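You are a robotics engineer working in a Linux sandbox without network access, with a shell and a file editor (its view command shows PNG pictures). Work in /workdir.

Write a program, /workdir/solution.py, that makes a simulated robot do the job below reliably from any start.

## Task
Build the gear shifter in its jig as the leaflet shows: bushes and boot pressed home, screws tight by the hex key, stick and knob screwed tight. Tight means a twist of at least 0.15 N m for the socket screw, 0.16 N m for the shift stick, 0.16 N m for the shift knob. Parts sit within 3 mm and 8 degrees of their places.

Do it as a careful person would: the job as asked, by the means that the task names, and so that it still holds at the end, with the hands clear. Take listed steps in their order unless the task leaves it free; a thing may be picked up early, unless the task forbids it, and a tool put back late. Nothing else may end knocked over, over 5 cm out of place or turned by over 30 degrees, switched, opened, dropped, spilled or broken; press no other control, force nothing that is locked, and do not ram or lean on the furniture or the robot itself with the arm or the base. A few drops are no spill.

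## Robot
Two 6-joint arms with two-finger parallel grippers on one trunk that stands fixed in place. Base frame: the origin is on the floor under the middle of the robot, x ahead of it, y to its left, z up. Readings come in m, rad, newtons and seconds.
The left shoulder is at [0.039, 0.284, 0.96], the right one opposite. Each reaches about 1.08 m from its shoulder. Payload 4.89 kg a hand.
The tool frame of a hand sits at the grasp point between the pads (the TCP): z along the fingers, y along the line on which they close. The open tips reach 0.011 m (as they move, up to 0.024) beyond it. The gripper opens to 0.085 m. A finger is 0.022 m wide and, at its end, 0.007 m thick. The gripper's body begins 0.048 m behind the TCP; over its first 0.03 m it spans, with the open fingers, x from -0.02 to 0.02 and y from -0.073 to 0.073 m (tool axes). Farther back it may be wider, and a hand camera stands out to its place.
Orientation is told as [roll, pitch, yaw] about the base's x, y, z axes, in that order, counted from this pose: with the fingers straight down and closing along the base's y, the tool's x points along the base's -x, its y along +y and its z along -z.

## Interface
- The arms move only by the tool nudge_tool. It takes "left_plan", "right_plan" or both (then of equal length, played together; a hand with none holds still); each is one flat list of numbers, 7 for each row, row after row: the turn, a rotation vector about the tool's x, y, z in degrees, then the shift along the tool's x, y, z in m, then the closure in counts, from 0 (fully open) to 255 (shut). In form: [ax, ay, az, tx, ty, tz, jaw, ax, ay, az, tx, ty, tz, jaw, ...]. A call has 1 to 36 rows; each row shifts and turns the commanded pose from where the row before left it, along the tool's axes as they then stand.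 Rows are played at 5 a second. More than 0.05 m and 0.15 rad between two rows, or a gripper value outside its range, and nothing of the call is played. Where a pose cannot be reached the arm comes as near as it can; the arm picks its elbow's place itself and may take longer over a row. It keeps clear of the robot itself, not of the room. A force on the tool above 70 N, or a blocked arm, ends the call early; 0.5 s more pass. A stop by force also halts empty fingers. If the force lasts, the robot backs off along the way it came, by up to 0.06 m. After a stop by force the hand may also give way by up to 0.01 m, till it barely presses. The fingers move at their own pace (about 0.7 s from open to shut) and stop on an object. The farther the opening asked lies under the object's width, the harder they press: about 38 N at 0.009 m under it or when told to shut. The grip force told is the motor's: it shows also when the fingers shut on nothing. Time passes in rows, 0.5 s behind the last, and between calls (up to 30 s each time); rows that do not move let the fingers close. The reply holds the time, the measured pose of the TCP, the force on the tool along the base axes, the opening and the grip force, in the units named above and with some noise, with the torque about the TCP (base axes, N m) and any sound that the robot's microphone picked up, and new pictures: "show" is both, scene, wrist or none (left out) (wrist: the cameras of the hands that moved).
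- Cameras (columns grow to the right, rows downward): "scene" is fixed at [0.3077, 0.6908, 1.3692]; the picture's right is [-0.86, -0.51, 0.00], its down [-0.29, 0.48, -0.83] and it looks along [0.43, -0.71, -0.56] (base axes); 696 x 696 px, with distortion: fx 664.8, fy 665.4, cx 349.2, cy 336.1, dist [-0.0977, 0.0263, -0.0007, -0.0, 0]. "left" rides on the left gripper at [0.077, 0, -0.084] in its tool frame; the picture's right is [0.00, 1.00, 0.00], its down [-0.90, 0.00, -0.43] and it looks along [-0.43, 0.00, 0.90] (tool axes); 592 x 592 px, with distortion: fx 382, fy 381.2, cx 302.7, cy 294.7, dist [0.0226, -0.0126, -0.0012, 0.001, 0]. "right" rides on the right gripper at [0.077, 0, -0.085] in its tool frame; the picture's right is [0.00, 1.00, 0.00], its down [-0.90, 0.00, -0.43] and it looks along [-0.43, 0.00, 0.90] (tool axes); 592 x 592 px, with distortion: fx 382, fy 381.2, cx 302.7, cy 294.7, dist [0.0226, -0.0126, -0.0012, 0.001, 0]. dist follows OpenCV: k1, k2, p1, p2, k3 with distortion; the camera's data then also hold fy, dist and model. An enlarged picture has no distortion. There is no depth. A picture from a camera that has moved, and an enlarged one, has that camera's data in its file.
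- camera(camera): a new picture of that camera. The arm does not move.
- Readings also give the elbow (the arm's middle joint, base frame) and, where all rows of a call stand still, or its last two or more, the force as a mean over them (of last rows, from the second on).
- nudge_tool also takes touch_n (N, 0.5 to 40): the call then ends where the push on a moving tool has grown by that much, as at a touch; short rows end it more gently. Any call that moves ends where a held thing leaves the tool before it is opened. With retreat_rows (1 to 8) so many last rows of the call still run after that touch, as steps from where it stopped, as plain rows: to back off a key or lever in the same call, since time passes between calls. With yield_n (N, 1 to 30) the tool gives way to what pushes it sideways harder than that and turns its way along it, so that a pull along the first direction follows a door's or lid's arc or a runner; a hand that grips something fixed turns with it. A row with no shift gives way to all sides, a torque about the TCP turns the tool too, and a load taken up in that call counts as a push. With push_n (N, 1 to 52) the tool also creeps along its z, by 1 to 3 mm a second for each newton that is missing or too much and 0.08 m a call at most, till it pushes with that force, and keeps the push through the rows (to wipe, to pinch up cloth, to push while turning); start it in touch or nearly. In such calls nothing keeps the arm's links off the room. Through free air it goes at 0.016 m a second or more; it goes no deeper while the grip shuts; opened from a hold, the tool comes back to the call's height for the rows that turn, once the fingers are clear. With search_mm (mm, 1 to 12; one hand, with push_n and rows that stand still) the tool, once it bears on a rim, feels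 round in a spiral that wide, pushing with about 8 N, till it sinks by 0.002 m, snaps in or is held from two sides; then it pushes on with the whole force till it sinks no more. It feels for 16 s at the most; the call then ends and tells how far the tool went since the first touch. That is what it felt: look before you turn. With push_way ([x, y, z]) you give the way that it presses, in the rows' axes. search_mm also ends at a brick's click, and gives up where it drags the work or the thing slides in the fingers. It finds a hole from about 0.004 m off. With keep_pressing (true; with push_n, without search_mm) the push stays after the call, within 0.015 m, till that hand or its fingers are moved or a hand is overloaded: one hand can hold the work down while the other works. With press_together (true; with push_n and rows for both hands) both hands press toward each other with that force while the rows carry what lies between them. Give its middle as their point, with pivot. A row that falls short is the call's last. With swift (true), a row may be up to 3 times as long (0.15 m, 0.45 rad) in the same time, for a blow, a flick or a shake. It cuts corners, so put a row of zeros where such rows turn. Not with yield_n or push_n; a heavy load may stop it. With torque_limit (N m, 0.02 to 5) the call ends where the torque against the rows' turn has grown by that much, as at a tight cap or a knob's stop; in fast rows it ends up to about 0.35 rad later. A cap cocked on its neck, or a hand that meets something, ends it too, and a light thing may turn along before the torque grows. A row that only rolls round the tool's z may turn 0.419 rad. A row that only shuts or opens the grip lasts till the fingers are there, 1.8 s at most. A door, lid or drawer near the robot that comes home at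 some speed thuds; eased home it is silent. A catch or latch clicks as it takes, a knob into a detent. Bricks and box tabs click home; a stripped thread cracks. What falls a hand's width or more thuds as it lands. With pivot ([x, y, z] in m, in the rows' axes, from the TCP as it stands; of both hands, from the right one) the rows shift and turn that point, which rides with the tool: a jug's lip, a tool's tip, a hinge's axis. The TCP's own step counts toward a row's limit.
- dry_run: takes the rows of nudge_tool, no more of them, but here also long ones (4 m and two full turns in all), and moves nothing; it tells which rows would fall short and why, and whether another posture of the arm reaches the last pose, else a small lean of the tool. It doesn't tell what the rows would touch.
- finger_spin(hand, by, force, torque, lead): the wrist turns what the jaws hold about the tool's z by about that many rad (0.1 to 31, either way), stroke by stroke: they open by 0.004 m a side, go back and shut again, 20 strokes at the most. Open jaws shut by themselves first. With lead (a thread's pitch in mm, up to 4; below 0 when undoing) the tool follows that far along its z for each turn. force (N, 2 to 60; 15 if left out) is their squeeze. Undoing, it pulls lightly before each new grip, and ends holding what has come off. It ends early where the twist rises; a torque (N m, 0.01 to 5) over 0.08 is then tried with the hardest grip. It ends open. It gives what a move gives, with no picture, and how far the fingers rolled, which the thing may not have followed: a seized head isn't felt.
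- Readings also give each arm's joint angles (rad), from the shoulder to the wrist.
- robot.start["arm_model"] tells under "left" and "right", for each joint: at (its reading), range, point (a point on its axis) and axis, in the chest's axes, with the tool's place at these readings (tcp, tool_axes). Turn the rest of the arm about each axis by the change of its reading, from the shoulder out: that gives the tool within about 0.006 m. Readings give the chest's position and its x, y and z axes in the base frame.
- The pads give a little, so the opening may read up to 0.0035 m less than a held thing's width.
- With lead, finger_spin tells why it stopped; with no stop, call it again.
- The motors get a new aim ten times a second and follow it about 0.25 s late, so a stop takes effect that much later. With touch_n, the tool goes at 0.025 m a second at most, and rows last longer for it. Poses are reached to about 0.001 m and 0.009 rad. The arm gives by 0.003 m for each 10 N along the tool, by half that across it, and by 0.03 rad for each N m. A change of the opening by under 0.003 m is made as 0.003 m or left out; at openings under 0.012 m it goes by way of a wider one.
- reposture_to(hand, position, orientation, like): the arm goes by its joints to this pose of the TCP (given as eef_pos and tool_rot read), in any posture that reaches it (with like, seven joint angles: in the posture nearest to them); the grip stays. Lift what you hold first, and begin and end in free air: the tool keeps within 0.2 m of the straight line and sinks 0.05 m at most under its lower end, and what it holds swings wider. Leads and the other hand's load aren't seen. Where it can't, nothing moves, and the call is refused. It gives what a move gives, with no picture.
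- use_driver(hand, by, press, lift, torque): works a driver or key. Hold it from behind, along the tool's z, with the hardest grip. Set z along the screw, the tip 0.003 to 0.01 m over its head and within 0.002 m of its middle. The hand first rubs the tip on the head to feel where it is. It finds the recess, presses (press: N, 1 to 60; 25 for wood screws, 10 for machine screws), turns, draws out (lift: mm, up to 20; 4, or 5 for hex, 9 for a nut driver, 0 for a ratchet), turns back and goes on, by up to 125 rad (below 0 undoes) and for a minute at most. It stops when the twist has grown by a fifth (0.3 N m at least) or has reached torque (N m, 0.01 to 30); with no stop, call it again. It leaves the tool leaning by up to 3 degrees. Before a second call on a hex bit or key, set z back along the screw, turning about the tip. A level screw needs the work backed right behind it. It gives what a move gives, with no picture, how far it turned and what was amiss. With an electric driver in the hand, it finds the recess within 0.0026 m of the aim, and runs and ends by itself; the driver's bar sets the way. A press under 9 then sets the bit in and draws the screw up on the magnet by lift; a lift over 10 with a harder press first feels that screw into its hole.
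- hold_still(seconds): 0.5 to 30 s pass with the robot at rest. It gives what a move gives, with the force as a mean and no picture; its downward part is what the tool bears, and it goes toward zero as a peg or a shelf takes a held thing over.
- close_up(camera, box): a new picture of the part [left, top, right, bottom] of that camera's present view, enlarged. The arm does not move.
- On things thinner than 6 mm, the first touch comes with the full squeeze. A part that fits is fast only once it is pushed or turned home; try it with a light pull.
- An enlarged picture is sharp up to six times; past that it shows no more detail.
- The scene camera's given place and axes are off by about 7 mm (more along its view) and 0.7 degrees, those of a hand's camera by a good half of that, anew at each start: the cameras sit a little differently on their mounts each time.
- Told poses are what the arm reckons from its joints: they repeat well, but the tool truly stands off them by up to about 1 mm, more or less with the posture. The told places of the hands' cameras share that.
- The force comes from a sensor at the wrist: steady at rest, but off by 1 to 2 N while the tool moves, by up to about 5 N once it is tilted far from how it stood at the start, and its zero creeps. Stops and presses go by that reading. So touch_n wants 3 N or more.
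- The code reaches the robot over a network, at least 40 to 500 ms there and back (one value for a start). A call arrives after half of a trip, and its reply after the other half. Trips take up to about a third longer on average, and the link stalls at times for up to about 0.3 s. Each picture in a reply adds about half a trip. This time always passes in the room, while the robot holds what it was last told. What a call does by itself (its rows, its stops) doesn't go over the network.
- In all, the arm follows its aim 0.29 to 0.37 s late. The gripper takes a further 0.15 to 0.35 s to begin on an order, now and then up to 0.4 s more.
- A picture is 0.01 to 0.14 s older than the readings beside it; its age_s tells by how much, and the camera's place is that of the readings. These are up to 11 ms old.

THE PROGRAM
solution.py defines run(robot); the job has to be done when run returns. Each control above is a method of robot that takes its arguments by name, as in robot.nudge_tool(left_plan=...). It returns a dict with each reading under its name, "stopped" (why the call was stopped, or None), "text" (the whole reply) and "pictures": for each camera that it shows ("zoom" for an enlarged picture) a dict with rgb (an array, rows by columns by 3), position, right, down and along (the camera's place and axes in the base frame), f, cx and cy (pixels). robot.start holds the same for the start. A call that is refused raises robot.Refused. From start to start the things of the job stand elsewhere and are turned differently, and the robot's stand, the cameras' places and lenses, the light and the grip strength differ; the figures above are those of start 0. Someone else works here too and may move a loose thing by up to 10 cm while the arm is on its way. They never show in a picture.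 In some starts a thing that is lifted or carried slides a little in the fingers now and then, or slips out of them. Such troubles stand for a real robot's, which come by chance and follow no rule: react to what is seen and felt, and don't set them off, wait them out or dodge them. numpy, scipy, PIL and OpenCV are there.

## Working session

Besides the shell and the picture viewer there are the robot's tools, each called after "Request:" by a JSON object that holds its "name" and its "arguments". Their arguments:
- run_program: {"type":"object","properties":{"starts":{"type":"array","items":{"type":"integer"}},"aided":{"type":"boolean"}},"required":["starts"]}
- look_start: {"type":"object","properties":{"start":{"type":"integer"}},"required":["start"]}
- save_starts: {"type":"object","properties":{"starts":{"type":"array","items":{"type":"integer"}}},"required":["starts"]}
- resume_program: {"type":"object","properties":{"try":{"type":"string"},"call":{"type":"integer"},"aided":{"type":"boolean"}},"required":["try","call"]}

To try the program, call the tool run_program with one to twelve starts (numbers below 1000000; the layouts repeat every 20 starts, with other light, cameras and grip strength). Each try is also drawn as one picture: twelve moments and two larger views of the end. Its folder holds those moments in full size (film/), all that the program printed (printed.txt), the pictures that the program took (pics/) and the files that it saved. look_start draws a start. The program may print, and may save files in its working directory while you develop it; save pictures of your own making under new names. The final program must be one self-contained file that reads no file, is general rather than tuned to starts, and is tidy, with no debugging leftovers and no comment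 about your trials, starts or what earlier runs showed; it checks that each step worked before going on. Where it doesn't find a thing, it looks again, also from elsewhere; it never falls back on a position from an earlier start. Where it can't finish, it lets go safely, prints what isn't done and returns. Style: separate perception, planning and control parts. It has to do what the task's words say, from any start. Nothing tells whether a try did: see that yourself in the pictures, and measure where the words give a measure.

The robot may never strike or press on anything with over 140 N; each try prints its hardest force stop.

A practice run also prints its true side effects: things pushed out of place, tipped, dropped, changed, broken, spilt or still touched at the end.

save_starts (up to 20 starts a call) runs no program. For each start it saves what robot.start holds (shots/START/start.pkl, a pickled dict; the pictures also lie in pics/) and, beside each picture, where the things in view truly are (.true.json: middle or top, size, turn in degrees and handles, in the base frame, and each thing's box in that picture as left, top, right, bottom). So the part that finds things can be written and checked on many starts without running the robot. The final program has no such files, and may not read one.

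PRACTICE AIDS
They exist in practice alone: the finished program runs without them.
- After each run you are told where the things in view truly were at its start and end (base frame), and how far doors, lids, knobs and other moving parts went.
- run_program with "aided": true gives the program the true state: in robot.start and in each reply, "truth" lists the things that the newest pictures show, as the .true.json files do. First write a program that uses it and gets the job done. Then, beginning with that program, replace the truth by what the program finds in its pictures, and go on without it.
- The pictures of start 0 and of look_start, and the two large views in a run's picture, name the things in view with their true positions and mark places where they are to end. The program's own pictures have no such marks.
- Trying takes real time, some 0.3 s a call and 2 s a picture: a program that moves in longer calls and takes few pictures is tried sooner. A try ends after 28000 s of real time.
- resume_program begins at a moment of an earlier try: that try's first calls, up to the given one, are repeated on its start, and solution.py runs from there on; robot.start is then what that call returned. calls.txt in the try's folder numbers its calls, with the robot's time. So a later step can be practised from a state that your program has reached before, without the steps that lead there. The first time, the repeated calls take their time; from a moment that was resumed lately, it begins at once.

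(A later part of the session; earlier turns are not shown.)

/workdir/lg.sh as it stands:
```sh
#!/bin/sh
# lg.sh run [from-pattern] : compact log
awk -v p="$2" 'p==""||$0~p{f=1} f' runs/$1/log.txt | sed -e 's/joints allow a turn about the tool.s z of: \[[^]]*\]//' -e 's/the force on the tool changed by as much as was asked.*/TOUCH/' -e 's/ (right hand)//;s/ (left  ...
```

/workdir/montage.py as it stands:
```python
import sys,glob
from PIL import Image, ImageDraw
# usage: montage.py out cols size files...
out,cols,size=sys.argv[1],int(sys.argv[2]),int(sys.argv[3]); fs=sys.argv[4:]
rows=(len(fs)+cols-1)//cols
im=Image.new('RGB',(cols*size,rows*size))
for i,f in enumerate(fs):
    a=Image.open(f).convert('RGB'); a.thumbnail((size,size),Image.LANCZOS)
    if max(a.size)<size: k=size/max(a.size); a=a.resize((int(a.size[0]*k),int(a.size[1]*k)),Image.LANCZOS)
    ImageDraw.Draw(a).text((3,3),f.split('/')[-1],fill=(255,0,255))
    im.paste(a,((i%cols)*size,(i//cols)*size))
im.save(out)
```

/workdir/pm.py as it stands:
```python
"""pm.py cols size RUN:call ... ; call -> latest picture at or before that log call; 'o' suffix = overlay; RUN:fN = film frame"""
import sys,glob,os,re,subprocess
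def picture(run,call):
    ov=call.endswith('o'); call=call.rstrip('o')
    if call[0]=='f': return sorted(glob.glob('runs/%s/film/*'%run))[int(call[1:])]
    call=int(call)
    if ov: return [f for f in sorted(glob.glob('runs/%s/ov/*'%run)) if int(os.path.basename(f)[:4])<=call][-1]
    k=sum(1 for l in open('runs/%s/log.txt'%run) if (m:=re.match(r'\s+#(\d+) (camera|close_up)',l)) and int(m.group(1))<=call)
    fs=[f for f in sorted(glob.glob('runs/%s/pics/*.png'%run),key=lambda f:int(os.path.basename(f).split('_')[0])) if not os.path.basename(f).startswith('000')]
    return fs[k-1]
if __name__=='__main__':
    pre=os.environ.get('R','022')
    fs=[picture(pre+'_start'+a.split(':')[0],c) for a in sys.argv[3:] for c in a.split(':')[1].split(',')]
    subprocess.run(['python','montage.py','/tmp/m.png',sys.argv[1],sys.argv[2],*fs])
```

View /tmp/m.png

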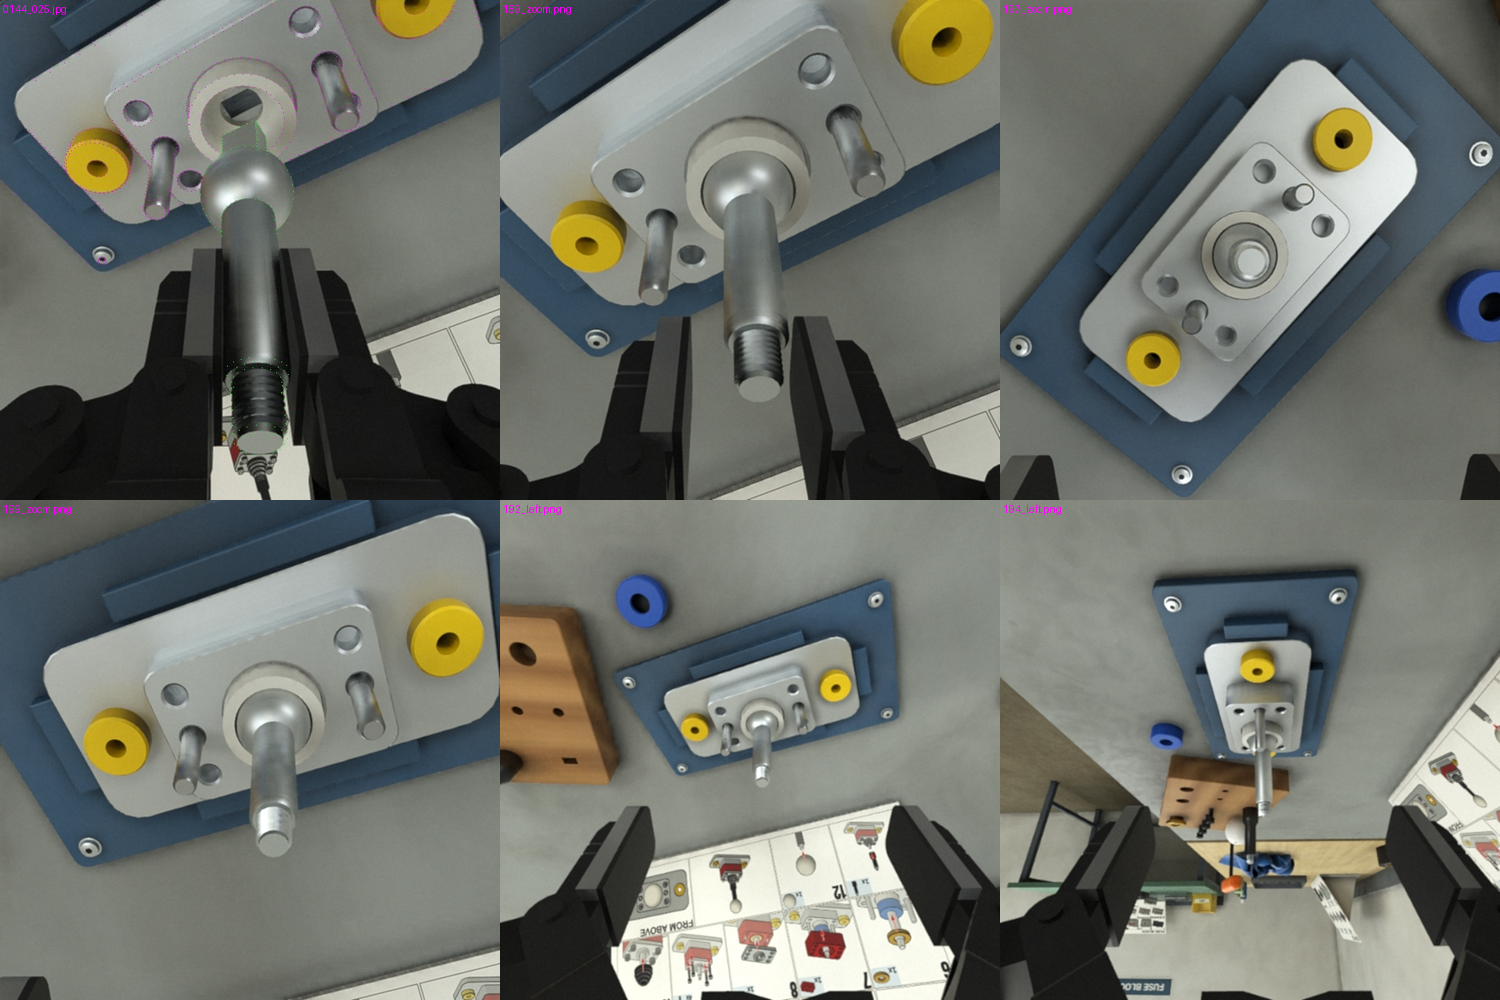

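```bash
cd /workdir; sed -n 255,520p src/30_perception.py; for r in 023 024; do echo $r; for k in pin bush cup lever cap ring collar plate screw boot stick knob; do echo -n "$k: "; grep -h "fit_height $k" runs/${r}_start*/log.txt | awk '{printf "%s/%s ", $4,$6}' | cut -c1-330; echo; done; done
```

```text
        for view in views:
            points, tangents = visible_edges(view, thing.family(), others)
            if len(points) >= 8:
                pixels, normals = edge_normals(view, points, tangents)
                slopes = [((view.project(apply(nudge, points)) - pixels) * normals).sum(1) / 0.01 for nudge in nudges]
                doubt = np.maximum(SHAPE_ERROR / view.pixel_size(points), 0.7) ** 2 * max(1.0, len(points) / 80)
                findings.append((*edges_beside(view, pixels, normals, spread), np.transpose(slopes), doubt))
        if not findings:
            return 0.0
        offsets, strengths, slopes, doubt = map(np.concatenate, zip(*findings))
        change = np.zeros(6)
        for _ in range(12):
            pulls = strengths * np.exp(-0.5 * ((offsets - (slopes @ change)[:, None]) / spread) ** 2)
            shares = pulls / (pulls.sum(1, keepdims=True) + 0.25) / doubt[:, None]
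            change = np.linalg.solve(slopes.T @ (slopes * shares.sum(1, keepdims=True)) + np.eye(6),
                                     slopes.T @ (shares * offsets).sum(1) - x)
        x += change
        thing.pose, support = placed(x), pulls.max(1).sum() / (len(pulls) + 10)
    return support


def best_first(finds):
    """What was found, from pairs of a score and a find."""
    return [find for _, find in sorted(finds, key=lambda pair: -pair[0])]


def spun(thing, pose, angles, axis=UP):
    """The pose turned about the thing's middle by each of the angles."""
    return [turned_about(pose, apply(pose, thing.shape.middle), axis * angle) for angle in angles]


def home_in(view, thing, reach, yaw_reach, others=()):
    """Searches a thing that rests somewhere near its pose, from coarse to fine. Returns the score."""
    pixel = view.pixel_size(thing.middle)
    radius = np.linalg.norm(apply(thing.pose, thing.shape.corners)[:, :2] - thing.middle[:2], axis=1).max()
    finest = max(pixel, 0.3 * MM)
    grain = max(finest, min(max(reach / 20, radius * yaw_reach / 30), 5 * pixel))
    turns = thing.shape.period or 20 * DEG < tilt_of(thing.pose) < 160 * DEG
    while True:
        step = 2 * grain / radius
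        count = int(np.ceil(yaw_reach / step)) if turns else 0
        score = search(view, thing, spun(thing, thing.pose, np.arange(-count, count + 1) * step), reach, others, grain)
        if grain <= finest:
            return score
        grain, reach, yaw_reach = max(grain / 2.5, finest), 3 * grain, min(step * 0.75, yaw_reach)


def locate(views, thing, poses, reach, grain, ground):
    """Tries a thing near each of the poses, at rest on the ground, in all the views at once.

    Leaves it at the best, and returns the score.
    """
    steps = np.linspace(-reach, reach, 2 * min(12, int(np.ceil(reach / grain))) + 1)
    flat = np.stack(np.meshgrid(steps, steps, 0.0), -1).reshape(-1, 3)
    best_score, best_pose = -1.0, thing.pose
    for pose in poses:
        body = apply(pose, thing.shape.body)
        drops = ground.gaps(body + flat[:, None], -2 * MM).min(1) - GROUND_LEVELS[:, None]
        ways = (flat - np.minimum(drops, body[:, 2].min() - BENCH_HEIGHT)[..., None] * UP).reshape(-1, 3)
        thing.pose, totals = pose, np.repeat(-0.01 * np.abs(GROUND_LEVELS) / MM, len(flat))
        for view in views:
            scores, cell = outline_scores(view, thing, 1.3 * reach + 3 * MM, (), grain)
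            cells = (view.project(thing.middle + ways) - view.project(thing.middle)) / cell + len(scores) // 2 + 1
            u, v = np.clip(cells.round().astype(int), 0, len(scores) + 1).T
            totals = totals + np.pad(scores, 1)[v, u] / len(views)
        if totals.max() > best_score:
            best_score, best_pose = totals.max(), shifted(pose, ways[totals.argmax()])
    thing.pose = best_pose
    return best_score


def fit_fallen(views, thing, reach, ground, thorough):
    """Searches a thing that may rest at any slant, with its paint near where that is now. Returns the likeliest poses."""
    shape, (blot, _) = thing.shape, thing.shape.blot
    place, radius = apply(thing.pose, blot), np.linalg.norm(shape.corners - blot, axis=1).max()
    grain = np.clip(radius / 16, 1.2 * MM if thorough else 2 * MM, 3.5 * MM)
    step, leans = 2 * grain / radius, (0, -15, 15, -30, 30, -45, 45)[:1 if not thorough else 7 if radius < 40 * MM else 5]
    finds, oblong = [], shape.period and shape.spread > 20 * MM
    for tilt in sorted({tilt + lean for tilt in (0, *shape.tilts) for lean in leans if 0 <= tilt + lean <= 180}):
        yaws = np.arange(0, 2 * np.pi, step / (1.0 if oblong else max(np.sin(tilt * DEG), 1e-3)))
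        for roll in (0, 60, 120) if oblong and tilt == shape.lying_tilt else (0,):
            turns = [turn(yaw * UP) @ turn([tilt * DEG, 0, 0]) @ turn(roll * DEG * UP) for yaw in yaws]
            poses = [make_pose(place - axes @ blot, axes) for axes in turns]
            finds.append((locate(views, thing, poses, reach, grain, ground), thing.pose))

    def polished(pose):
        thing.pose = pose
        for fineness, spans in ((1, (2 * step, 16 * DEG, 36 * DEG)), (0.55, (1.5 * step,) * 3))[:1 + thorough]:
            for number, span in enumerate(spans):
                across = unit(np.cross(UP, thing.pose[:3, 2 if abs(thing.pose[2, 2]) < 0.7 else 0]))
                axis = (UP, across, np.cross(UP, across))[number]
                count = int(np.ceil(span / (fineness * step))) if shape.period or abs(axis @ thing.pose[:3, 2]) < 0.95 else 0
                poses = spun(thing, thing.pose, np.arange(-count, count + 1) * fineness * step, axis)
                score = locate(views, thing, poses, 4 * fineness * grain, fineness * grain, ground)
        return score, thing.pose

    poses = best_first(map(polished, best_first(finds)[:3 if thorough else 2]))
    if thorough:
        poses.append(polished(*spun(thing, poses[0], [np.pi], poses[0][:3, 0]))[1])    # the best one, end for end
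    return poses


def ground_under(things, centre, half):
    """The relief of what a thing may come to rest on."""
    return Relief([thing for thing in things if thing.kind != "leaflet"], centre, half)


def fit_resting(views, thing, others):
    """Finds where and how a thing rests, from near views and its rough place. Returns how sure that is, from 0 to 1."""
    known, paint, fits = [other for other in others if other is not thing], thing.shape.paint, []
    focused = [view.focused(paint, foreign(view, known, paint)) for view in views]
    ground = ground_under(known, thing.middle, 0.25)
    for thing.pose in fit_fallen(focused, thing, 16 * MM, ground, thorough=True):
        slack, pixel = FALLEN_SLACK, views[0].pixel_size(thing.middle)
        if tilt_of(thing.pose) < 6 * DEG and abs(thing.pose[2, 3] - BENCH_HEIGHT) < 4 * MM:
            thing.pose, slack = upright((*thing.middle[:2], BENCH_HEIGHT), yaw_of(thing.pose)), RESTING_SLACK
        refine(views, thing, slack, others, spreads=np.geomspace(max(0.8 * MM / pixel, 1.5), 1.5, 3))
        if thing.kind == "lever":
            fit_tang(views, thing, others)
            refine(views, thing, (0.3, 0.3, 0.3, 0.5, 0.5, 5), others, thing.pose[:3, :3], (3, 2, 1.5, 1))
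        support = refine(views, thing, (0.3,) * 6, others, spreads=(1.5, 1))
        sunk = -ground.gaps(apply(thing.pose, thing.shape.body), -2 * MM).min()
        if 0 < sunk < 3.5 * MM:    # its shadow makes it seem lower than it is
            thing.pose = shifted(thing.pose, sunk * UP)
        sureness = support * np.mean([paint_share(view, thing) for view in views])
        edges = sum(len(visible_edges(view, [thing], others)[0]) for view in views)
        fits.append((sureness * edges ** 0.25, (sureness, thing.pose)))
    sureness, thing.pose = best_first(fits)[0]
    if thing.kind == "knob":
        fit_knob_axis(views, thing)
    if thing.kind == "pin" and thing.fallen and thing.pose[0, 2] > 0:    # its ends are alike: take the near one as its top
        thing.pose = turned_about(thing.pose, thing.middle, np.pi * thing.pose[:3, 0])
    return sureness


def levelled(thing):
    """A thing's pose, set flat on the bench; a picture tells heights less well than that."""
    return upright((*thing.pose[:2, 3], BENCH_HEIGHT - thing.shape.corners[:, 2].min()), yaw_of(thing.pose))


def calibrated(views, jig, others):
    """The correction of a camera's pose under which all its views of the jig agree. Leaves the jig there."""
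    level, seen = levelled(jig), []
    for view in views:
        jig.pose = level
        home_in(view, jig, 20 * MM, 4 * DEG, others)
        support = refine([view], jig, (5, 5, 5, 1, 1, 1), others, spreads=(10, 6, 4, 2.5, 1.5, 1))
        if support > 0.3:
            seen.append((view, inverse(view.camera) @ jig.pose))
    if len(seen) < 3:
        raise Trouble("the jig can't be made out")
    marks = box_corners((-40, 40), (-30, 30), (-20, 0)) * MM

    def poses(x):
        return make_pose(x[:3] * MM, turn(x[3:6] * DEG)), level @ make_pose(x[6:9] * MM, turn(x[9:] * DEG))

    def misses(x):
        correction, pose = poses(x)
        gaps = [apply(view.told @ correction @ local, marks) - apply(pose, marks) for view, local in seen]
        return np.append(np.ravel(gaps) / (0.5 * MM), x / (3, 3, 5, 0.6, 0.6, 0.6, 50, 50, 0.8, 0.1, 0.1, 10))

    correction, jig.pose = poses(least_squares(misses, np.zeros(12), loss="soft_l1").x)
    return correction


def fit_in_hand(view, thing, tool, others):
    """Finds how a thing sits in the fingers, where it may have slid, swung or rolled."""
    expected, axes = thing.pose, tool[:3, :3]
    slack, spreads = (0.4, 0.25, 0.4, 0.5, 1.0, 0.5), (3, 2, 1.5, 1)
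    support = refine([view], thing, slack, others, axes, spreads)
    if support < 0.65:
        as_gripped = thing.pose
        radius = np.linalg.norm(apply(expected, thing.shape.corners) - tool[:3, 3], axis=1).max()
        swings = np.arange(-6, 7) * 1.5 * MM / max(radius, 0.03) if thing.kind != "knob" else [0.0]
        poses = [shifted(turned_about(expected, tool[:3, 3], axes[:, 1] * swing), slide * UP)
                 for swing in swings for slide in np.arange(-10.5, 7, 1.5) * MM]
        search(view, thing, poses, 0.8 * MM, others, 0.3 * MM, level=False)
        if refine([view], thing, slack, others, axes, spreads) < support + 0.08:
            thing.pose = as_gripped
    if thing.kind == "lever":
        fit_tang([view], thing, others, 32)


def fit_key_tip(view, key, others):
    """Finds where the tip of the held key is; it swings about its handle. Returns the share of its edges found.

    The camera can't tell a swing from a slide along the shaft, so the latter has to be felt.
    """
    expected, eye, handle, fits = key.pose, view.camera[:3, 3], KEY_HANDLE_HEIGHT * UP, []
    pivot, shaft = apply(expected, handle), -expected[:3, 2]
    for reach in (1 * MM, 4 * MM, 10 * MM):
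        search(view, key, [expected], reach, others, level=False)
        sight = unit(key.pose[:3, 3] - eye)
        tip = eye + sight * ((expected[:3, 3] - eye) @ shaft) / (sight @ shaft)
        key.pose = turned_about(expected, pivot, np.cross(shaft, unit(tip - pivot)))
        support = refine([view], key, (0.1, 0.2, 0.03, 0.6, 0.6, 0.5), others, expected[:3, :3], (6, 4, 2.5, 1.5, 1),
                         pivot=handle)
        fits.append((support, key.pose))
    support, key.pose = max(fits, key=lambda fit: fit[0])
    return support


def fit_tang(views, lever, others, widest=88):
    """Turns the lever about its own axis, by so many degrees at most, until its tang agrees with the views."""
    tang = Thing("tang", lever.pose)

    def score(pose):
        lever.pose = tang.pose = pose
        return sum(match_outline(view, tang, 0.5 * MM, [lever, *others])[0] for view in views)

    given = lever.pose
    best = max([given @ upright((0, 0, 0), angle * DEG) for angle in range(-widest, widest + 1, 4)], key=score)
    lever.pose = best if score(best) > 1.15 * score(given) + 0.01 else given


def fit_knob_axis(views, knob):
    """Turns the knob about its middle: the fine lines of its pattern are at its top, the blot of its hole at its foot."""
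    (radius, centre, _), = knob.shape.pebbles
    middle, votes = apply(knob.pose, centre), -MM * UP
    for view in views:
        pixel, grey = view.pixel_size(middle), view.rgb[..., 1].astype(np.float32)
        rows, columns = np.nonzero(view.cover(knob.pose, knob.shape.solids))
        rays, eye = unit(view.rays(np.column_stack([columns, rows]))), (view.camera[:3, 3] - middle) / radius
        facing = np.sqrt(np.maximum((rays @ eye) ** 2 + 1 - eye @ eye, 0))
        normals = eye - rays * (rays @ eye + facing)[:, None]
        fine, coarse = (cv2.morphologyEx(grey, cv2.MORPH_CLOSE, np.ones((int(size / pixel) | 1,) * 2))
                        for size in (3 * MM, 14 * MM))
        marks = 3.0 * ((grey < 0.7 * fine) & (fine > 0.85 * coarse)) - (fine < 0.65 * coarse)
        votes = votes + (marks[rows, columns] * (facing > 0.3) / np.maximum(facing, 0.3)) @ normals * (pixel / radius) ** 2
    axes = Rotation.align_vectors([unit(votes)], [UP])[0].as_matrix()
    knob.pose = make_pose(middle - axes @ centre, axes)


def fit_height(view, thing, lowest, highest, others):
    """How far above its supposed pose the view shows a thing, and how well it matches there."""
    seat, heights, scores = thing.pose, np.arange(round(lowest / MM), highest / MM) * MM, []
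    leeway = 0.8 * MM + LEVER_PLAY * max(thing.middle[2] - BENCH_HEIGHT - 2 * JIG_HEIGHT, 0)
    for height in heights:
        thing.pose = shifted(seat, height * UP)
        scores.append(match_outline(view, thing, leeway, others)[0] + 0.06 * (height == 0))
    thing.pose = seat
    return heights[np.argmax(scores)], max(scores)


def overlaps(thing, others):
    """Whether a thing would fill room that another one takes."""
    middles = apply(thing.pose, [solid.middle for solid in thing.shape.solids])
    return any(other.shape.holds(apply(inverse(other.pose), middles), -1 * MM) for other in others)


def new_thing(kind, pose):
    return stocked_holder(pose) if kind == "holder" else Thing(kind, pose)


def unexplained(view, known):
    """A mask of the pixels of the work area that show none of the known things."""
    covered = np.zeros(view.rgb.shape[:2], np.uint8)
    for thing in known:
        view.cover(thing.pose, thing.shape.solids, covered)
    return view.on_bench & (widened(covered, 5) == 0)


def foreign(view, known, paint):
    """A mask of the pixels of the work area in which no known thing accounts for this paint."""
    free = unexplained(view, [thing for thing in known if thing.shape.paint == paint or thing.kind == "leaflet"])
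    if paint == "metal" and known:
023
pin: 0.0/0.70 0.0/0.65 0.0/0.65 0.0/0.68 0.0/0.63 0.0/0.63 0.0/0.71 0.0/0.67 0.0/0.65 0.0/0.62 0.0/0.66 0.0/0.62 0.0/0.65 0.0/0.67 0.0/0.61 0.0/0.66 0.0/0.69 0.0/0.67 0.0/0.63 0.0/0.63 0.0/0.57 0.0/0.61 

bush: 0.0/0.79 0.0/0.81 0.0/0.86 0.0/0.84 0.0/0.80 0.0/0.82 0.0/0.81 0.0/0.87 0.0/0.82 0.0/0.82 0.0/0.78 0.0/0.84 0.0/0.87 0.0/0.86 0.0/0.77 0.0/0.87 0.0/0.78 0.0/0.87 0.0/0.90 0.0/0.87 0.0/0.79 0.0/0.71 

cup: 0.0/0.78 0.0/0.70 0.0/0.73 0.0/0.67 0.0/0.56 0.0/0.76 0.0/0.73 0.0/0.21 0.0/0.72 0.0/0.78 0.0/0.68 

lever: 0.0/0.51 0.0/0.46 0.0/0.49 0.0/0.49 0.0/0.54 0.0/0.54 0.0/0.57 16.0/0.13 0.0/0.05 9.0/0.02 0.0/0.42 0.0/0.49 0.0/0.55 0.0/0.51 

cap: 0.0/0.74 0.0/0.77 0.0/0.63 0.0/0.74 0.0/0.64 0.0/0.82 0.0/0.78 0.0/0.69 0.0/0.76 0.0/0.80 0.0/0.67 

ring: 0.0/0.85 0.0/0.83 0.0/0.85 0.0/0.85 0.0/0.86 1.0/0.82 0.0/0.85 0.0/0.87 0.0/0.84 0.0/0.86 0.0/0.80 

collar: 0.0/0.83 0.0/0.80 0.0/0.80 0.0/0.81 0.0/0.72 0.0/0.83 0.0/0.85 0.0/0.80 0.0/0.86 0.0/0.85 0.0/0.79 

plate: 0.0/0.75 0.0/0.63 0.0/0.72 0.0/0.67 0.0/0.73 0.0/0.85 0.0/0.74 0.0/0.81 0.0/0.71 0.0/0.72 0.0/0.78 

screw: 0.0/0.69 0.0/0.65 0.0/0.50 0.0/0.76 -2.0/0.63 0.0/0.65 0.0/0.47 0.0/0.66 0.0/0.51 0.0/0.70 0.0/0.60 0.0/0.71 0.0/0.44 0.0/0.69 0.0/0.30 0.0/0.46 0.0/0.40 0.0/0.72 0.0/0.59 0.0/0.75 0.0/0.41 0.0/0.79 -3.0/0.63 -5.0/0.69 0.0/0.81 -4.0/0.68 0.0/0.80 -5.0/0.70 0.0/0.80 0.0/0.72 0.0/0.76 0.0/0.37 0.0/0.73 0.0/0.65 -2.0/0.72 0.0/0.82 

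boot: 0.0/0.59 0.0/0.65 0.0/0.58 0.0/0.55 0.0/0.59 0.0/0.59 0.0/0.63 0.0/0.53 

stick: 0.0/0.59 0.0/0.63 0.0/0.62 0.0/0.65 0.0/0.66 0.0/0.61 0.0/0.60 0.0/0.59 

knob: 0.0/0.58 0.0/0.71 0.0/0.61 0.0/0.65 2.0/0.67 0.0/0.67 0.0/0.69 0.0/0.71 

024
pin: 0.0/0.65 0.0/0.62 0.0/0.65 0.0/0.68 0.0/0.71 0.0/0.58 0.0/0.57 0.0/0.58 0.0/0.53 0.0/0.57 0.0/0.69 0.0/0.64 0.0/0.64 0.0/0.71 0.0/0.59 0.0/0.58 0.0/0.62 0.0/0.71 0.0/0.67 0.0/0.61 0.0/0.55 0.0/0.59 

bush: 0.0/0.80 0.0/0.84 0.0/0.83 0.0/0.89 0.0/0.87 0.0/0.78 0.0/0.82 0.0/0.75 0.0/0.80 0.0/0.77 0.0/0.78 0.0/0.86 0.0/0.86 0.0/0.87 0.0/0.79 0.0/0.73 0.0/0.85 0.0/0.82 0.0/0.88 0.0/0.85 

cup: 0.0/0.69 0.0/0.80 0.0/0.72 0.0/0.75 0.0/0.75 0.0/0.69 0.0/0.75 0.0/0.67 0.0/0.80 0.0/0.78 

lever: 1.0/0.63 2.0/0.55 0.0/0.66 0.0/0.64 0.0/0.41 0.0/0.21 2.0/0.36 0.0/0.62 3.0/0.49 0.0/0.22 2.0/0.32 0.0/0.22 2.0/0.30 0.0/0.21 2.0/0.33 0.0/0.35 0.0/0.64 0.0/0.43 0.0/0.53 

cap: 0.0/0.71 0.0/0.82 0.0/0.80 0.0/0.75 0.0/0.86 0.0/0.69 0.0/0.76 0.0/0.80 

ring: 0.0/0.81 0.0/0.83 0.0/0.85 0.0/0.74 0.0/0.85 0.0/0.82 0.0/0.81 0.0/0.85 

collar: 0.0/0.82 0.0/0.83 0.0/0.66 0.0/0.82 0.0/0.86 0.0/0.79 0.0/0.80 0.0/0.78 

plate: 0.0/0.74 0.0/0.82 0.0/0.70 0.0/0.71 0.0/0.75 0.0/0.73 0.0/0.76 0.0/0.84 

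screw: 0.0/0.58 0.0/0.65 0.0/0.69 0.0/0.65 0.0/0.56 0.0/0.49 0.0/0.48 0.0/0.73 0.0/0.78 0.0/0.75 0.0/0.70 0.0/0.74 0.0/0.74 0.0/0.70 0.0/0.43 0.0/0.78 0.0/0.62 0.0/0.39 0.0/0.68 0.0/0.74 0.0/0.44 0.0/0.67 0.0/0.34 0.0/0.68 0.0/0.36 0.0/0.63 0.0/0.66 0.0/0.55 7.0/0.36 0.0/0.18 8.0/0.35 0.0/0.21 7.0/0.39 0.0/0.19 7.0/0.34 0.0/0.22 0.0/0.

boot: 0.0/0.55 0.0/0.71 0.0/0.62 2.0/0.59 0.0/0.58 0.0/0.60 0.0/0.65 

stick: 0.0/0.64 0.0/0.70 0.0/0.68 0.0/0.66 0.0/0.63 0.0/0.61 0.0/0.57 

knob: 0.0/0.68 0.0/0.70 0.0/0.69 0.0/0.68 0.0/0.71 0.0/0.68 0.0/0.69 
```

```bash
cd /workdir; W=170 ./lg.sh 024_start64 "saved s14" | sed -n 1,75p | grep -v "fit screw 0.[0-3]"
```

```text
== saved s14 {'what': 'fitting the screw'} at call 415 t 989 cpu 70 rss 298 clock 21:06
 plan screw right 2.2 w13 gap6.0 [0. -24. 40.]
 plan screw right 2.2 w13 gap6.0 [0. -24. 40.]
 #416 t995.9 L 25r j186 -> [419.3 459.8 1078.2] [-0.3 -0.3 -0.1] F[0.6 -0.9 0.6] T[0.08 0.09 -0.05] o23.7 g0 
 #417 t1000.7 R 20r j0 -> [789.1 -344.3 875.3] [0.1 -23.7 39.8] F[-2.1 0.1 1.5] T[-0.1 -0.2 -0.04] o85.1 g0 
 #418 close_up right
 fit holder 0.70 (793.9 -321.8 773.4 | -0.2 -0.2 -99.9) moved [0.02 -0.06 0.03]
 fit screw 0.69 (790.9 -339.1 743.8 | 0.0 -0.0 -99.9) moved [0.02 0.02 0.31]
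 #419 t1003.5 R 9r j180 -> [787.6 -343.7 826.7] [-0.3 -24. 40. ] F[-1.7 0.3 1.8] T[-0.13 -0.13 -0.03] o24.8 g0 
 #420 t1005.0 R 4r j180 {'touch_n': 8.0} -> [787.9 -343.7 815.1] [-0.3 -24. 40. ] F[-1.9 0.1 1.9] T[-0.13 -0.17 -0.01] o24.8 g0 
 #421 t1006.7 R 2r j252 -> [788. -343.7 814.9] [-0.3 -24. 40. ] F[-1.8 0.2 2.5] T[-0.18 -0.15 -0.01] o12.9 g34 
 #422 t1008.6 R 6r j252 -> [788.2 -344.7 851. ] [-0.3 -24. 40. ] F[-2.1 0.2 0.9] T[-0.09 -0.22 -0.05] o0.0 g27 stopped in row 6: the held thing left the tool; the command
 ~~~~~~~~~^^^^^^^^^^^^^^^^^^^^^^^^^^^^^^^^^^^^^^^^^^^^^^^^^^^^^^^
 File "/workdir/core.py", line 1839, in play
 self.check_load()
 ~~~~~~~~~~~~~~~^^
 File "/workdir/core.py", line 1770, in check_load
 raise Lost(thing, "slipped out of the fingers")
core.Lost: the screw slipped out of the fingers

fitting the screw: the screw slipped out of the fingers
 #423 t1010.7 R 7r j252 -> [788. -344.4 890.7] [-0.3 -24. 40. ] F[-1.9 0.1 1.4] T[-0.09 -0.17 -0.02] o0.0 g27 
 #424 t1014.9 R 17r j0 -> [843.4 -428.7 939.2] [0. -24.4 120.7] F[-1.6 -1.3 -0.5] T[0.18 -0.17 -0.09] o85.1 g0 
 #425 camera right
 #426 t1020.3 R 23r j0 -> [781.1 -341. 963.3] [-0.1 -0.1 -4.1] F[-0.9 0.9 0.4] T[-0.13 -0.14 0.02] o85.1 g0 
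 #427 camera right
 #428 t1022.7 R 7r j0 -> [807. -341.4 897.2] [-0.1 -0.1 -4.1] F[-0.7 0.5 1.5] T[-0.06 -0.11 0.02] o85.1 g0 
 #429 close_up right
 fit holder 0.56 (793.7 -322.2 773.4 | -0.1 0.1 -99.8) moved [-0.24 -0.21 0.25]
 > fit_height screw 7.0 score 0.36
 #430 t1027.6 R 20r j0 -> [805.9 -279.9 882.6] [0.2 -36. -104.3] F[0.3 0.9 1.3] T[0.04 -0.05 -0.02] o85.1 g0 
 #431 close_up right
 fit holder 0.55 (794.3 -321.7 774.0 | -0.0 -0.0 -99.9) moved [0.66 0.37 0.57]
 > fit_height screw 0.0 score 0.18
 #432 t1033.0 R 22r j0 -> [419.4 -459.9 1078.8] [0.2 -0.1 -0.1] F[0.2 -0.4 0.7] T[0.04 0.04 0.01] o85.1 g0 
 #433 t1037.4 L 18r j0 -> [758.4 98.6 1120.8] [-0.1 2. 0.1] F[-0.5 0.1 0.4] T[-0.04 -0.08 -0.05] o85.1 g0 
 #434 camera left
 #435 t1040.0 L 9r j0 -> [759.2 359.7 1121.5] [-0.2 2. 0.1] F[-0.3 -1. 0.8] T[0.11 -0.07 -0.06] o85.1 g0 
 #436 camera left
 #437 t1043.5 L 13r j0 -> [418.8 459.9 1080.2] [-0.1 0.1 0. ] F[0.2 -1.9 0.9] T[0.23 0.03 -0.04] o85.1 g0 
 #438 t1047.1 R 14r j0 -> [759.9 -381.5 1119.3] [0.1 1.9 -0.3] F[-0.3 -0.4 1.2] T[0.06 -0.07 0.02] o85.1 g0 
 #439 camera right
 #440 t1049.7 R 9r j0 -> [760. -121.8 1120.1] [0. 1.9 -0.3] F[0.1 -0.4 0.7] T[0.07 0.01 0.01] o85.1 g0 
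 #441 camera right
 > detect screw True ['0.47 [792. -339. 800.] 19', '0.47 [792. -338. 800.] 19', '0.17 [754. -226. 801.] 12', '0.16 [755. -227. 801.] 12']
 #442 t1061.7 R 23r j0 -> [796. -377.3 923.9] [0.2 -23.9 95.7] F[-1.5 -1.6 0.7] T[0.14 -0.17 -0.05] o85.1 g0 
 #443 close_up right
 #444 t1066.4 R 19r j0 -> [808.7 -341.9 927.7] [-0.1 -0.2 -4.2] F[0. 0.4 1.5] T[-0.04 0.01 0.04] o85.1 g0 
 #445 close_up right
 #446 t1072.5 R 26r j0 -> [825.9 -323.4 923.1] [0.1 -23.9 -154.1] F[-0.1 -0.7 0.9] T[0.15 -0.08 -0.04] o85.1 g0 
 #447 close_up right
 > fit_resting screw 0.15 mid [792. -336.7 800.3] tilt 18
 #448 t1085.4 R 36r j0 -> [797. -278.7 923. ] [0. -35.1 104.4] F[-2.6 -2.6 0. ] T[0.26 -0.29 -0.2 ] o85.1 g0 
 #449 t1087.7 R 8r j0 -> [794.1 -273.8 912.8] [0. -36.2 129.6] F[-2.5 -2.6 0.2] T[0.26 -0.28 -0.27] o85.1 g0 
 #450 close_up right
 #451 t1093.2 R 23r j0 -> [771.6 -225.7 927.6] [-0.1 0. 4.8] F[0. -0.2 0.8] T[0.03 -0.01 0.01] o85.1 g0 
 #452 close_up right
 #453 t1098.7 R 23r j0 -> [772.5 -195.9 923.8] [-0.4 -23.8 -119.8] F[-0.2 0.6 1.2] T[0. -0.08 0.01] o85.1 g0 
 #454 close_up right
```

```bash
cd /workdir; R=024 python pm.py 3 500 64:418,429,431,443,445,447
```

```text
(no output)
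```

View /tmp/m.png

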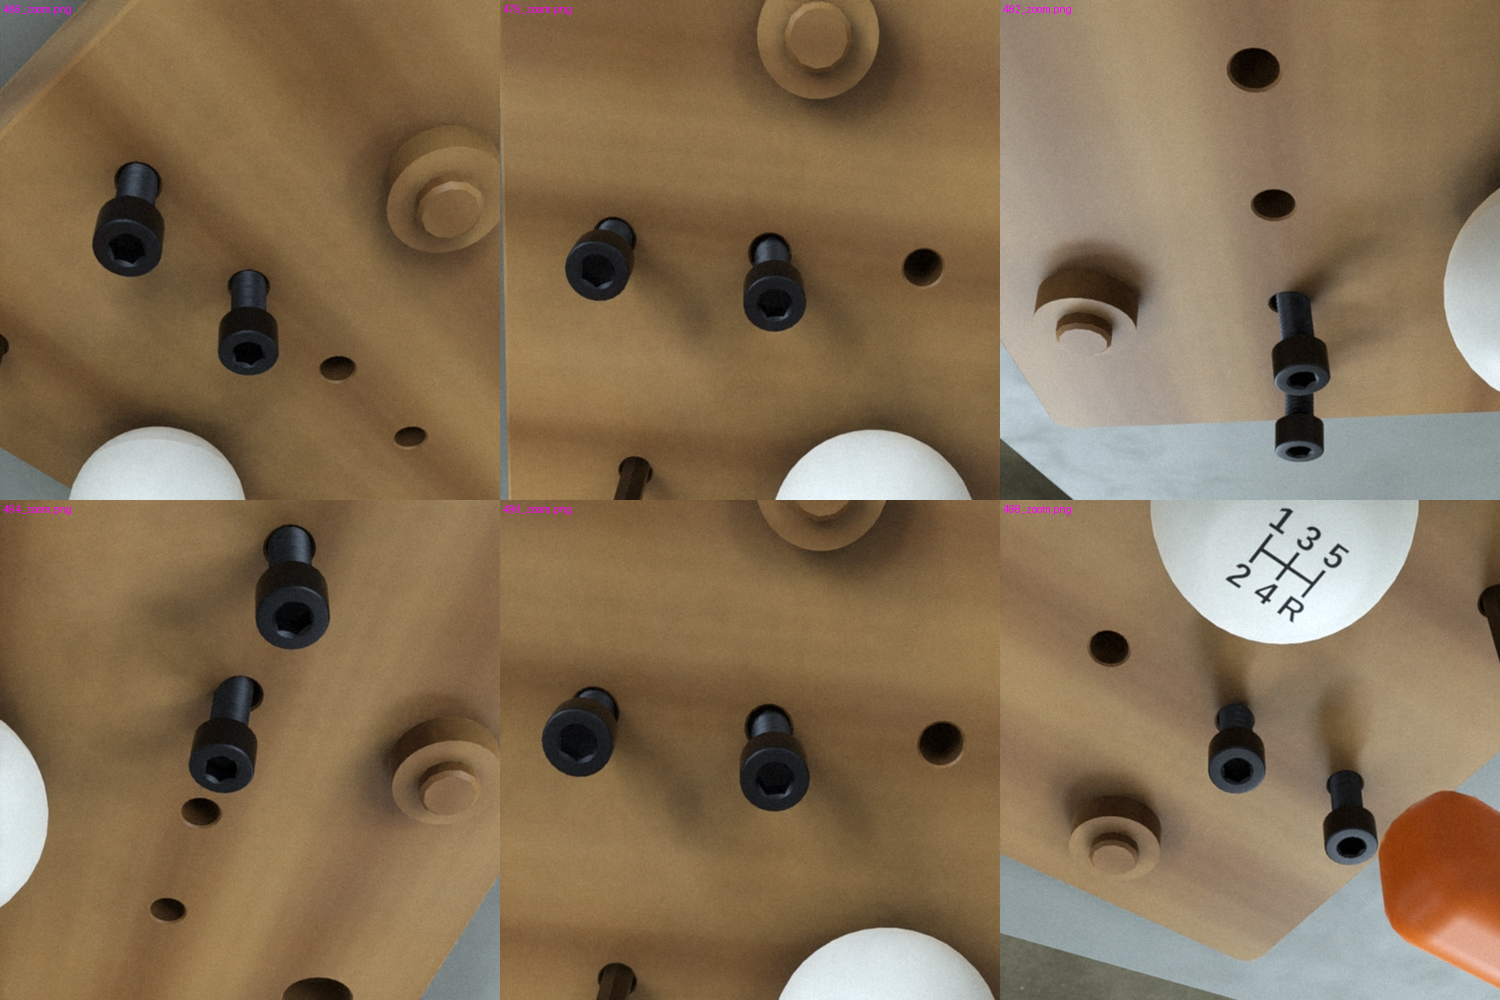

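```bash
cd /workdir; W=190 ./lg.sh 024_start74 "saved s04" | sed -n 1,60p
```

```text
== saved s04 {'what': 'fitting the pin'} at call 64 t 198 cpu 41 rss 304 clock 20:41
 plan bush left 0.9 w26 gap6.0 [-0. -0. -58.]
 plan bush left 0.9 w26 gap6.0 [-0. -0. -58.]
 #65 t204.2 L 12r j0 -> [697.2 -94.4 858.7] [-0.1 -0.1 -57.4] F[-0.3 0.8 0.7] T[-0.09 -0.03 0.01] o85.3 g0 
 #66 close_up left
 fit holder 0.75 (728.6 -226.8 773.6 | -0.1 -0.1 -97.6) moved [-0.03 0.06 -0.09]
 fit bush 0.71 (697.9 -93.9 762.8 | -0.2 0.0 -97.7) moved [-0.14 0.28 0.3 ]
 #67 t207.1 L 5r j142 -> [697. -94.5 813.5] [-0.3 0.4 -57.5] F[-0.1 0.5 0.7] T[-0.07 -0.02 0. ] o38.0 g0 
 #68 t208.9 L 4r j142 {'touch_n': 8.0} -> [697.4 -94.6 799.1] [-0.3 0.4 -57.5] F[-0.4 0.9 0.2] T[-0.12 -0.07 0.03] o38.0 g0 
 #69 t210.7 L 2r j213 -> [697.5 -94.6 799.3] [-0.3 0.4 -57.5] F[-0.3 1.1 0.2] T[-0.15 -0.06 0.03] o25.5 g28 
 #70 t212.9 L 6r j213 -> [697.7 -94.9 835.3] [-0.3 0.4 -57.5] F[-0.3 0.5 0. ] T[-0.05 -0.04 -0.01] o25.5 g28 
 #71 t218.3 L 21r j213 -> [830.5 175. 804.5] [0.1 0.2 -89.7] F[-0.4 0.7 0.4] T[-0.11 -0.05 0.02] o25.5 g28 
 #72 close_up left
 fit bush 0.52 (831.4 175.9 768.2 | -0.7 0.9 -130.1) moved [0.13 0.27 -0.01]
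 fit bush 0.53 (831.4 175.9 768.2 | -0.6 1.1 -130.1) moved [0.08 0.04 0.18]
 fit jig 0.56 (830.6 109.7 781.0 | 0.0 -0.0 -90.2) moved [0.1 -0.53 -0.85]
 #73 t221.3 L 2r j213 -> [830.4 175. 802.3] [0.2 -0.7 -90.1] F[-0.3 0.1 0.2] T[-0.01 -0.05 -0.01] o25.5 g28 
 #74 t223.6 L 8r j213 {'touch_n': 8.0} -> [830.6 175.2 795.3] [0.2 -0.6 -90.1] F[-0.7 1.3 1.3] T[-0.12 -0.01 0. ] o25.5 g27 stopped in row 6: TOUCH
 > lower bush 10.5
 #75 t228.7 L 5r j213 {'push_n': 10.091654619305256, 'search_mm': 3, way} -> [830.5 174.9 786.5] [0. -0.1 -90. ] F[0.7 1. 1. ] T[-0.12 0.13 -0.01] o25.2 g28 the left tool went since the firs
 #76 t230.6 L 3r j213 {'touch_n': 8.0} -> [830.5 174.9 786.5] [-0.1 -0.1 -90. ] F[0.9 0.4 1.5] T[-0.09 0.15 0. ] o25.2 g28 stopped in row 3: TOUCH
 > work_in bush 1.7
 #77 t236.6 L 5r j213 {'push_n': 10.062640548245943, 'search_mm': 3, way} -> [828.2 175.5 786.6] [1. -0.4 -90.1] F[2.2 0.2 1.3] T[-0.06 0.01 -0.02] o25.2 g28 the left tool went since the fir
 #78 t238.6 L 3r j213 {'touch_n': 8.0} -> [828.4 175.4 786.6] [1. -0.4 -90.1] F[0.7 0.4 1.3] T[-0.04 0.06 -0.01] o25.2 g28 stopped in row 3: TOUCH
 > work_in bush 1.8
 #79 t240.4 L 4r j213 -> [828.3 175.8 802.8] [1. -0.4 -90.1] F[-0.6 0.8 0. ] T[-0.11 -0.08 -0.03] o25.2 g28 
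 #80 t243.4 L 10r j213 -> [829.7 176. 802.7] [0.1 -0.8 -90.1] F[-0.1 0.9 0.1] T[-0.12 0. 0. ] o25.2 g28 
 #81 close_up left
 fit bush 0.55 (830.5 176.5 766.7 | -0.4 0.1 -130.2) moved [0.01 0.18 0.19]
 fit bush 0.55 (830.5 176.5 766.7 | -0.4 0.1 -130.2) moved [0.01 0.18 0.19]
 fit jig 0.45 (829.9 109.6 781.2 | -0.0 -0.0 -90.0) moved [-0.68 -0.65 -0.6 ]
 #82 t246.4 L 2r j213 -> [828.3 175.9 800.3] [0.4 -1.2 -89.6] F[-0.4 0.8 0.9] T[-0.11 -0.08 0.01] o25.2 g28 
 #83 t249.2 L 8r j213 {'touch_n': 8.0} -> [828.8 175.7 786.7] [0.4 -1.2 -89.6] F[0. 0.6 1.6] T[-0.11 0. 0.02] o25.2 g27 stopped in row 8: TOUCH
 > lower bush 2.0
 #84 t256.4 L 5r j213 {'push_n': 10.139654809334427, 'search_mm': 3, way} -> [830.7 177.2 786.5] [-0.3 -1.8 -89.6] F[-0.5 0.2 0.8] T[-0.05 -0.03 -0.01] o25.2 g28 the left tool went since the
 #85 t258.3 L 3r j213 {'touch_n': 8.0} -> [830.9 177. 786.5] [-0.2 -1.7 -89.7] F[-0.6 0.2 0.9] T[-0.03 -0.08 0. ] o25.2 g28 stopped in row 3: TOUCH
 > work_in bush 1.8
 #86 t264.7 L 5r j213 {'push_n': 10.111372608987173, 'search_mm': 3, way} -> [828.2 176.4 786.6] [1. -1.4 -89.6] F[0.9 0.2 0.6] T[-0.02 -0.11 -0.01] o25.2 g28 the left tool went since the fi
 #87 t266.6 L 3r j213 {'touch_n': 8.0} -> [828.4 176.4 786.6] [0.9 -1.4 -89.6] F[-0.2 0.3 1.4] T[-0.01 -0.04 0. ] o25.2 g28 stopped in row 3: TOUCH
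 > work_in bush 1.9
 #88 t268.5 L 4r j213 -> [827.8 177. 802.4] [0.9 -1.4 -89.6] F[-0.2 0.5 0.2] T[-0.07 -0.04 -0.02] o25.2 g28 
 #89 t271.6 L 10r j213 -> [828.4 175.2 802.9] [0.3 -1.3 -90. ] F[-0.8 0.3 0. ] T[-0.04 -0.12 0. ] o25.2 g28 
 #90 close_up left
 fit bush 0.56 (829.2 175.5 766.9 | -0.6 1.1 -130.2) moved [-0.04 0.12 0.08]
 fit bush 0.56 (829.2 175.5 766.9 | -0.6 1.1 -130.2) moved [-0.04 0.12 0.08]
 fit jig 0.54 (830.3 110.0 781.1 | -0.0 -0.0 -89.7) moved [-0.25 -0.3 -0.76]
 #91 t274.5 L 2r j213 -> [829.7 176.6 801.1] [0. -2.6 -89.4] F[-0.3 0.7 -0.3] T[-0.11 -0.05 0.01] o25.2 g28 
 #92 t277.2 L 8r j213 {'touch_n': 8.0} -> [829.7 176.8 786.6] [0. -2.6 -89.4] F[-0.1 0.8 1.9] T[-0.11 0.05 0. ] o25.2 g28 stopped in row 8: TOUCH
 > lower bush 2.1
 #93 t284.4 L 5r j213 {'push_n': 10.131352238871436, 'search_mm': 3, way} -> [831.3 177.4 786.5] [-0.7 -3. -89.6] F[-1.5 0. 0.6] T[-0.06 -0.12 0.03] o25.2 g28 the left tool went since the fi
 #94 t286.3 L 3r j213 {'touch_n': 8.0} -> [831.4 177.3 786.5] [-0.7 -3. -89.6] F[-1.3 -0.3 1.4] T[0.01 -0.16 0.02] o25.2 g28 stopped in row 3: TOUCH
 > work_in bush 2.0
 #95 t292.1 L 5r j213 {'push_n': 10.096716899745813, 'search_mm': 3, way} -> [828.7 176.5 786.5] [0.4 -2.7 -89.6] F[1.2 0.5 0.9] T[-0.07 -0.06 0.02] o25.2 g28 the left tool went since the fi
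 #96 t293.9 L 3r j213 {'touch_n': 8.0} -> [828.8 176.4 786.4] [0.4 -2.8 -89.6] F[0.2 0.3 1.3] T[-0.05 0. 0.01] o25.2 g28 stopped in row 3: TOUCH
 > work_in bush 1.9
 #97 t295.8 L 4r j213 -> [828.8 176.6 802.3] [0.4 -2.8 -89.6] F[0.5 -0.1 0.2] T[0.01 0.06 -0.02] o25.2 g28 
 thing = self.mount(step, (lambda arm: arm.push(32, 10)) if step.kind == "boot" else None)
 File "/workdir/core.py", line 2529, in mount
 self.insert(arm, step, jig)
 ~~~~~~~~~~~^^^^^^^^^^^^^^^^
```

```bash
cd /workdir; for k in pin bush cup lever cap ring collar plate screw boot stick knob key; do echo -n "$k: "; grep -hE "> (lower|work_in) $k" runs/02[234]_start*/log.txt | awk '{print $4}' | sort -n | uniq -c | awk '{printf "%s%s ", $2, ($1>1? "x"$1:"")}' | cut -c1-600; echo; done; grep -h "> press" runs/02[34]_start*/log.txt | awk '{print $3,$4,$6}' | sort | uniq -c | awk '{printf "%s %s s%s x%s; ",$2,$3,$4,$1}'
```

```text
pin: -1.7 -0.9 -0.8x3 -0.7x2 -0.6x6 -0.5x4 -0.4x6 -0.3x4 -0.2x7 -0.1x3 -0.0x4 0.0x2 0.1x6 0.2x2 0.5 

bush: -0.8 -0.7 -0.6x2 -0.4x2 -0.2 -0.1 -0.0x2 0.0x3 0.1x4 0.2x5 0.3x3 0.4 0.5x6 0.6x4 0.7x4 0.8 0.9 1.0x3 1.1 1.2x3 1.4 1.7x4 1.8x5 1.9x3 2.0x6 2.1x6 2.2x6 2.3 7.6 8.2x2 8.9 9.2 10.5 11.5 

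cup: -2.6 -0.8x2 -0.6x2 -0.5x2 -0.4x2 -0.3x6 -0.0x3 0.0 0.1x3 0.3 0.4 3.6 7.5 7.8 8.0 8.3 8.5 9.4x2 10.4 10.6 13.5 15.2 15.6 16.2 19.5 19.8 23.5 23.8 23.9 

lever: -2.6 -2.4 -1.0x2 -0.9 -0.7x2 -0.4x4 -0.2 0.0 0.1 0.2x2 0.4 0.5 0.6x5 0.7x2 0.8x2 1.2 1.6 3.5 6.5 7.7 10.1 11.0 12.5 12.6 13.8 13.9 14.3 14.6 16.1x2 16.2x3 16.7 16.9 18.2 18.7 18.8 19.1 22.5 37.8 

cap: -1.6 -1.1 -0.7 -0.6x3 -0.4x4 -0.3x3 -0.2 -0.1x4 0.0 0.4x2 0.5 

ring: -3.7x3 -3.4 -3.2x3 -3.1x3 -3.0x2 -2.7x2 -2.6x2 -2.5x3 -2.4x2 -2.3 

collar: -1.1 -0.6x3 -0.5 -0.4 -0.3 -0.2x4 -0.1x8 -0.0 0.2x2 0.4 0.5 0.6 0.8 6.5 6.6 6.9 7.7 

plate: -0.5 -0.1 0.1 0.2x2 0.3 0.5x4 0.6 0.7x4 0.8 0.9x3 1.0x2 1.1 1.3 

screw: -3.7 -3.1 -2.8 -2.4 -2.3x2 -2.1x3 -2.0x3 -1.9 -1.7 -1.6x2 -1.5x4 -1.4x6 -1.3x2 -1.2x3 -1.1x5 -1.0x8 -0.9x5 -0.8x5 -0.7x5 -0.6x6 -0.5x7 -0.4x6 -0.3x2 -0.2x3 -0.0 0.0 0.1x3 0.2x2 0.6 0.7x2 0.9 39.2 

boot: -3.5 -1.8 -1.1 -1.0 -0.9 -0.8 -0.7 -0.6 -0.5x2 -0.4 -0.2x2 -0.1 -0.0x2 0.4x2 1.4x3 1.8 2.3 2.8 3.0 4.0 4.1 4.2 5.8 6.7 

stick: -2.6 -2.3 -1.6 -1.0 -0.7 -0.6x2 -0.5 -0.4x2 -0.3x4 -0.2 -0.1x2 0.0 0.2 0.3 0.8 1.0 10.2 13.7 13.9 14.4 14.7 14.9 15.5x2 17.1 17.6 

knob: -1.2 -0.2 -0.0 0.0x3 0.1 0.2 0.5 0.6x2 0.7 0.8x2 0.9x2 1.0x2 8.6 9.1 9.2 9.3x2 9.4 9.6x2 9.7 9.9x2 

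key: 
boot -0.3 s3 x1; bush -0.1 s1 x1; bush -0.1 s2 x2; bush -0.2 s1 x1; bush -0.3 s1 x2; bush -0.3 s2 x3; bush -0.4 s2 x1; bush -0.5 s1 x1; bush -0.5 s2 x1; bush -0.6 s1 x1; bush -0.6 s2 x4; bush -0.7 s2 x3; bush -0.8 s1 x2; bush -0.8 s2 x1; bush -0.9 s1 x3; bush -0.9 s2 x1; bush -1.0 s1 x1; bush -1.0 s2 x1; bush -1.1 s1 x2; bush -1.1 s2 x1; bush -1.2 s2 x1; bush -1.4 s1 x2; bush -1.4 s2 x1; bush -1.6 s1 x1; bush -1.6 s2 x1; bush -1.7 s1 x1; bush -1.8 s1 x1; bush -1.9 s1 x1; bush 0.5 s1 x1; 
```

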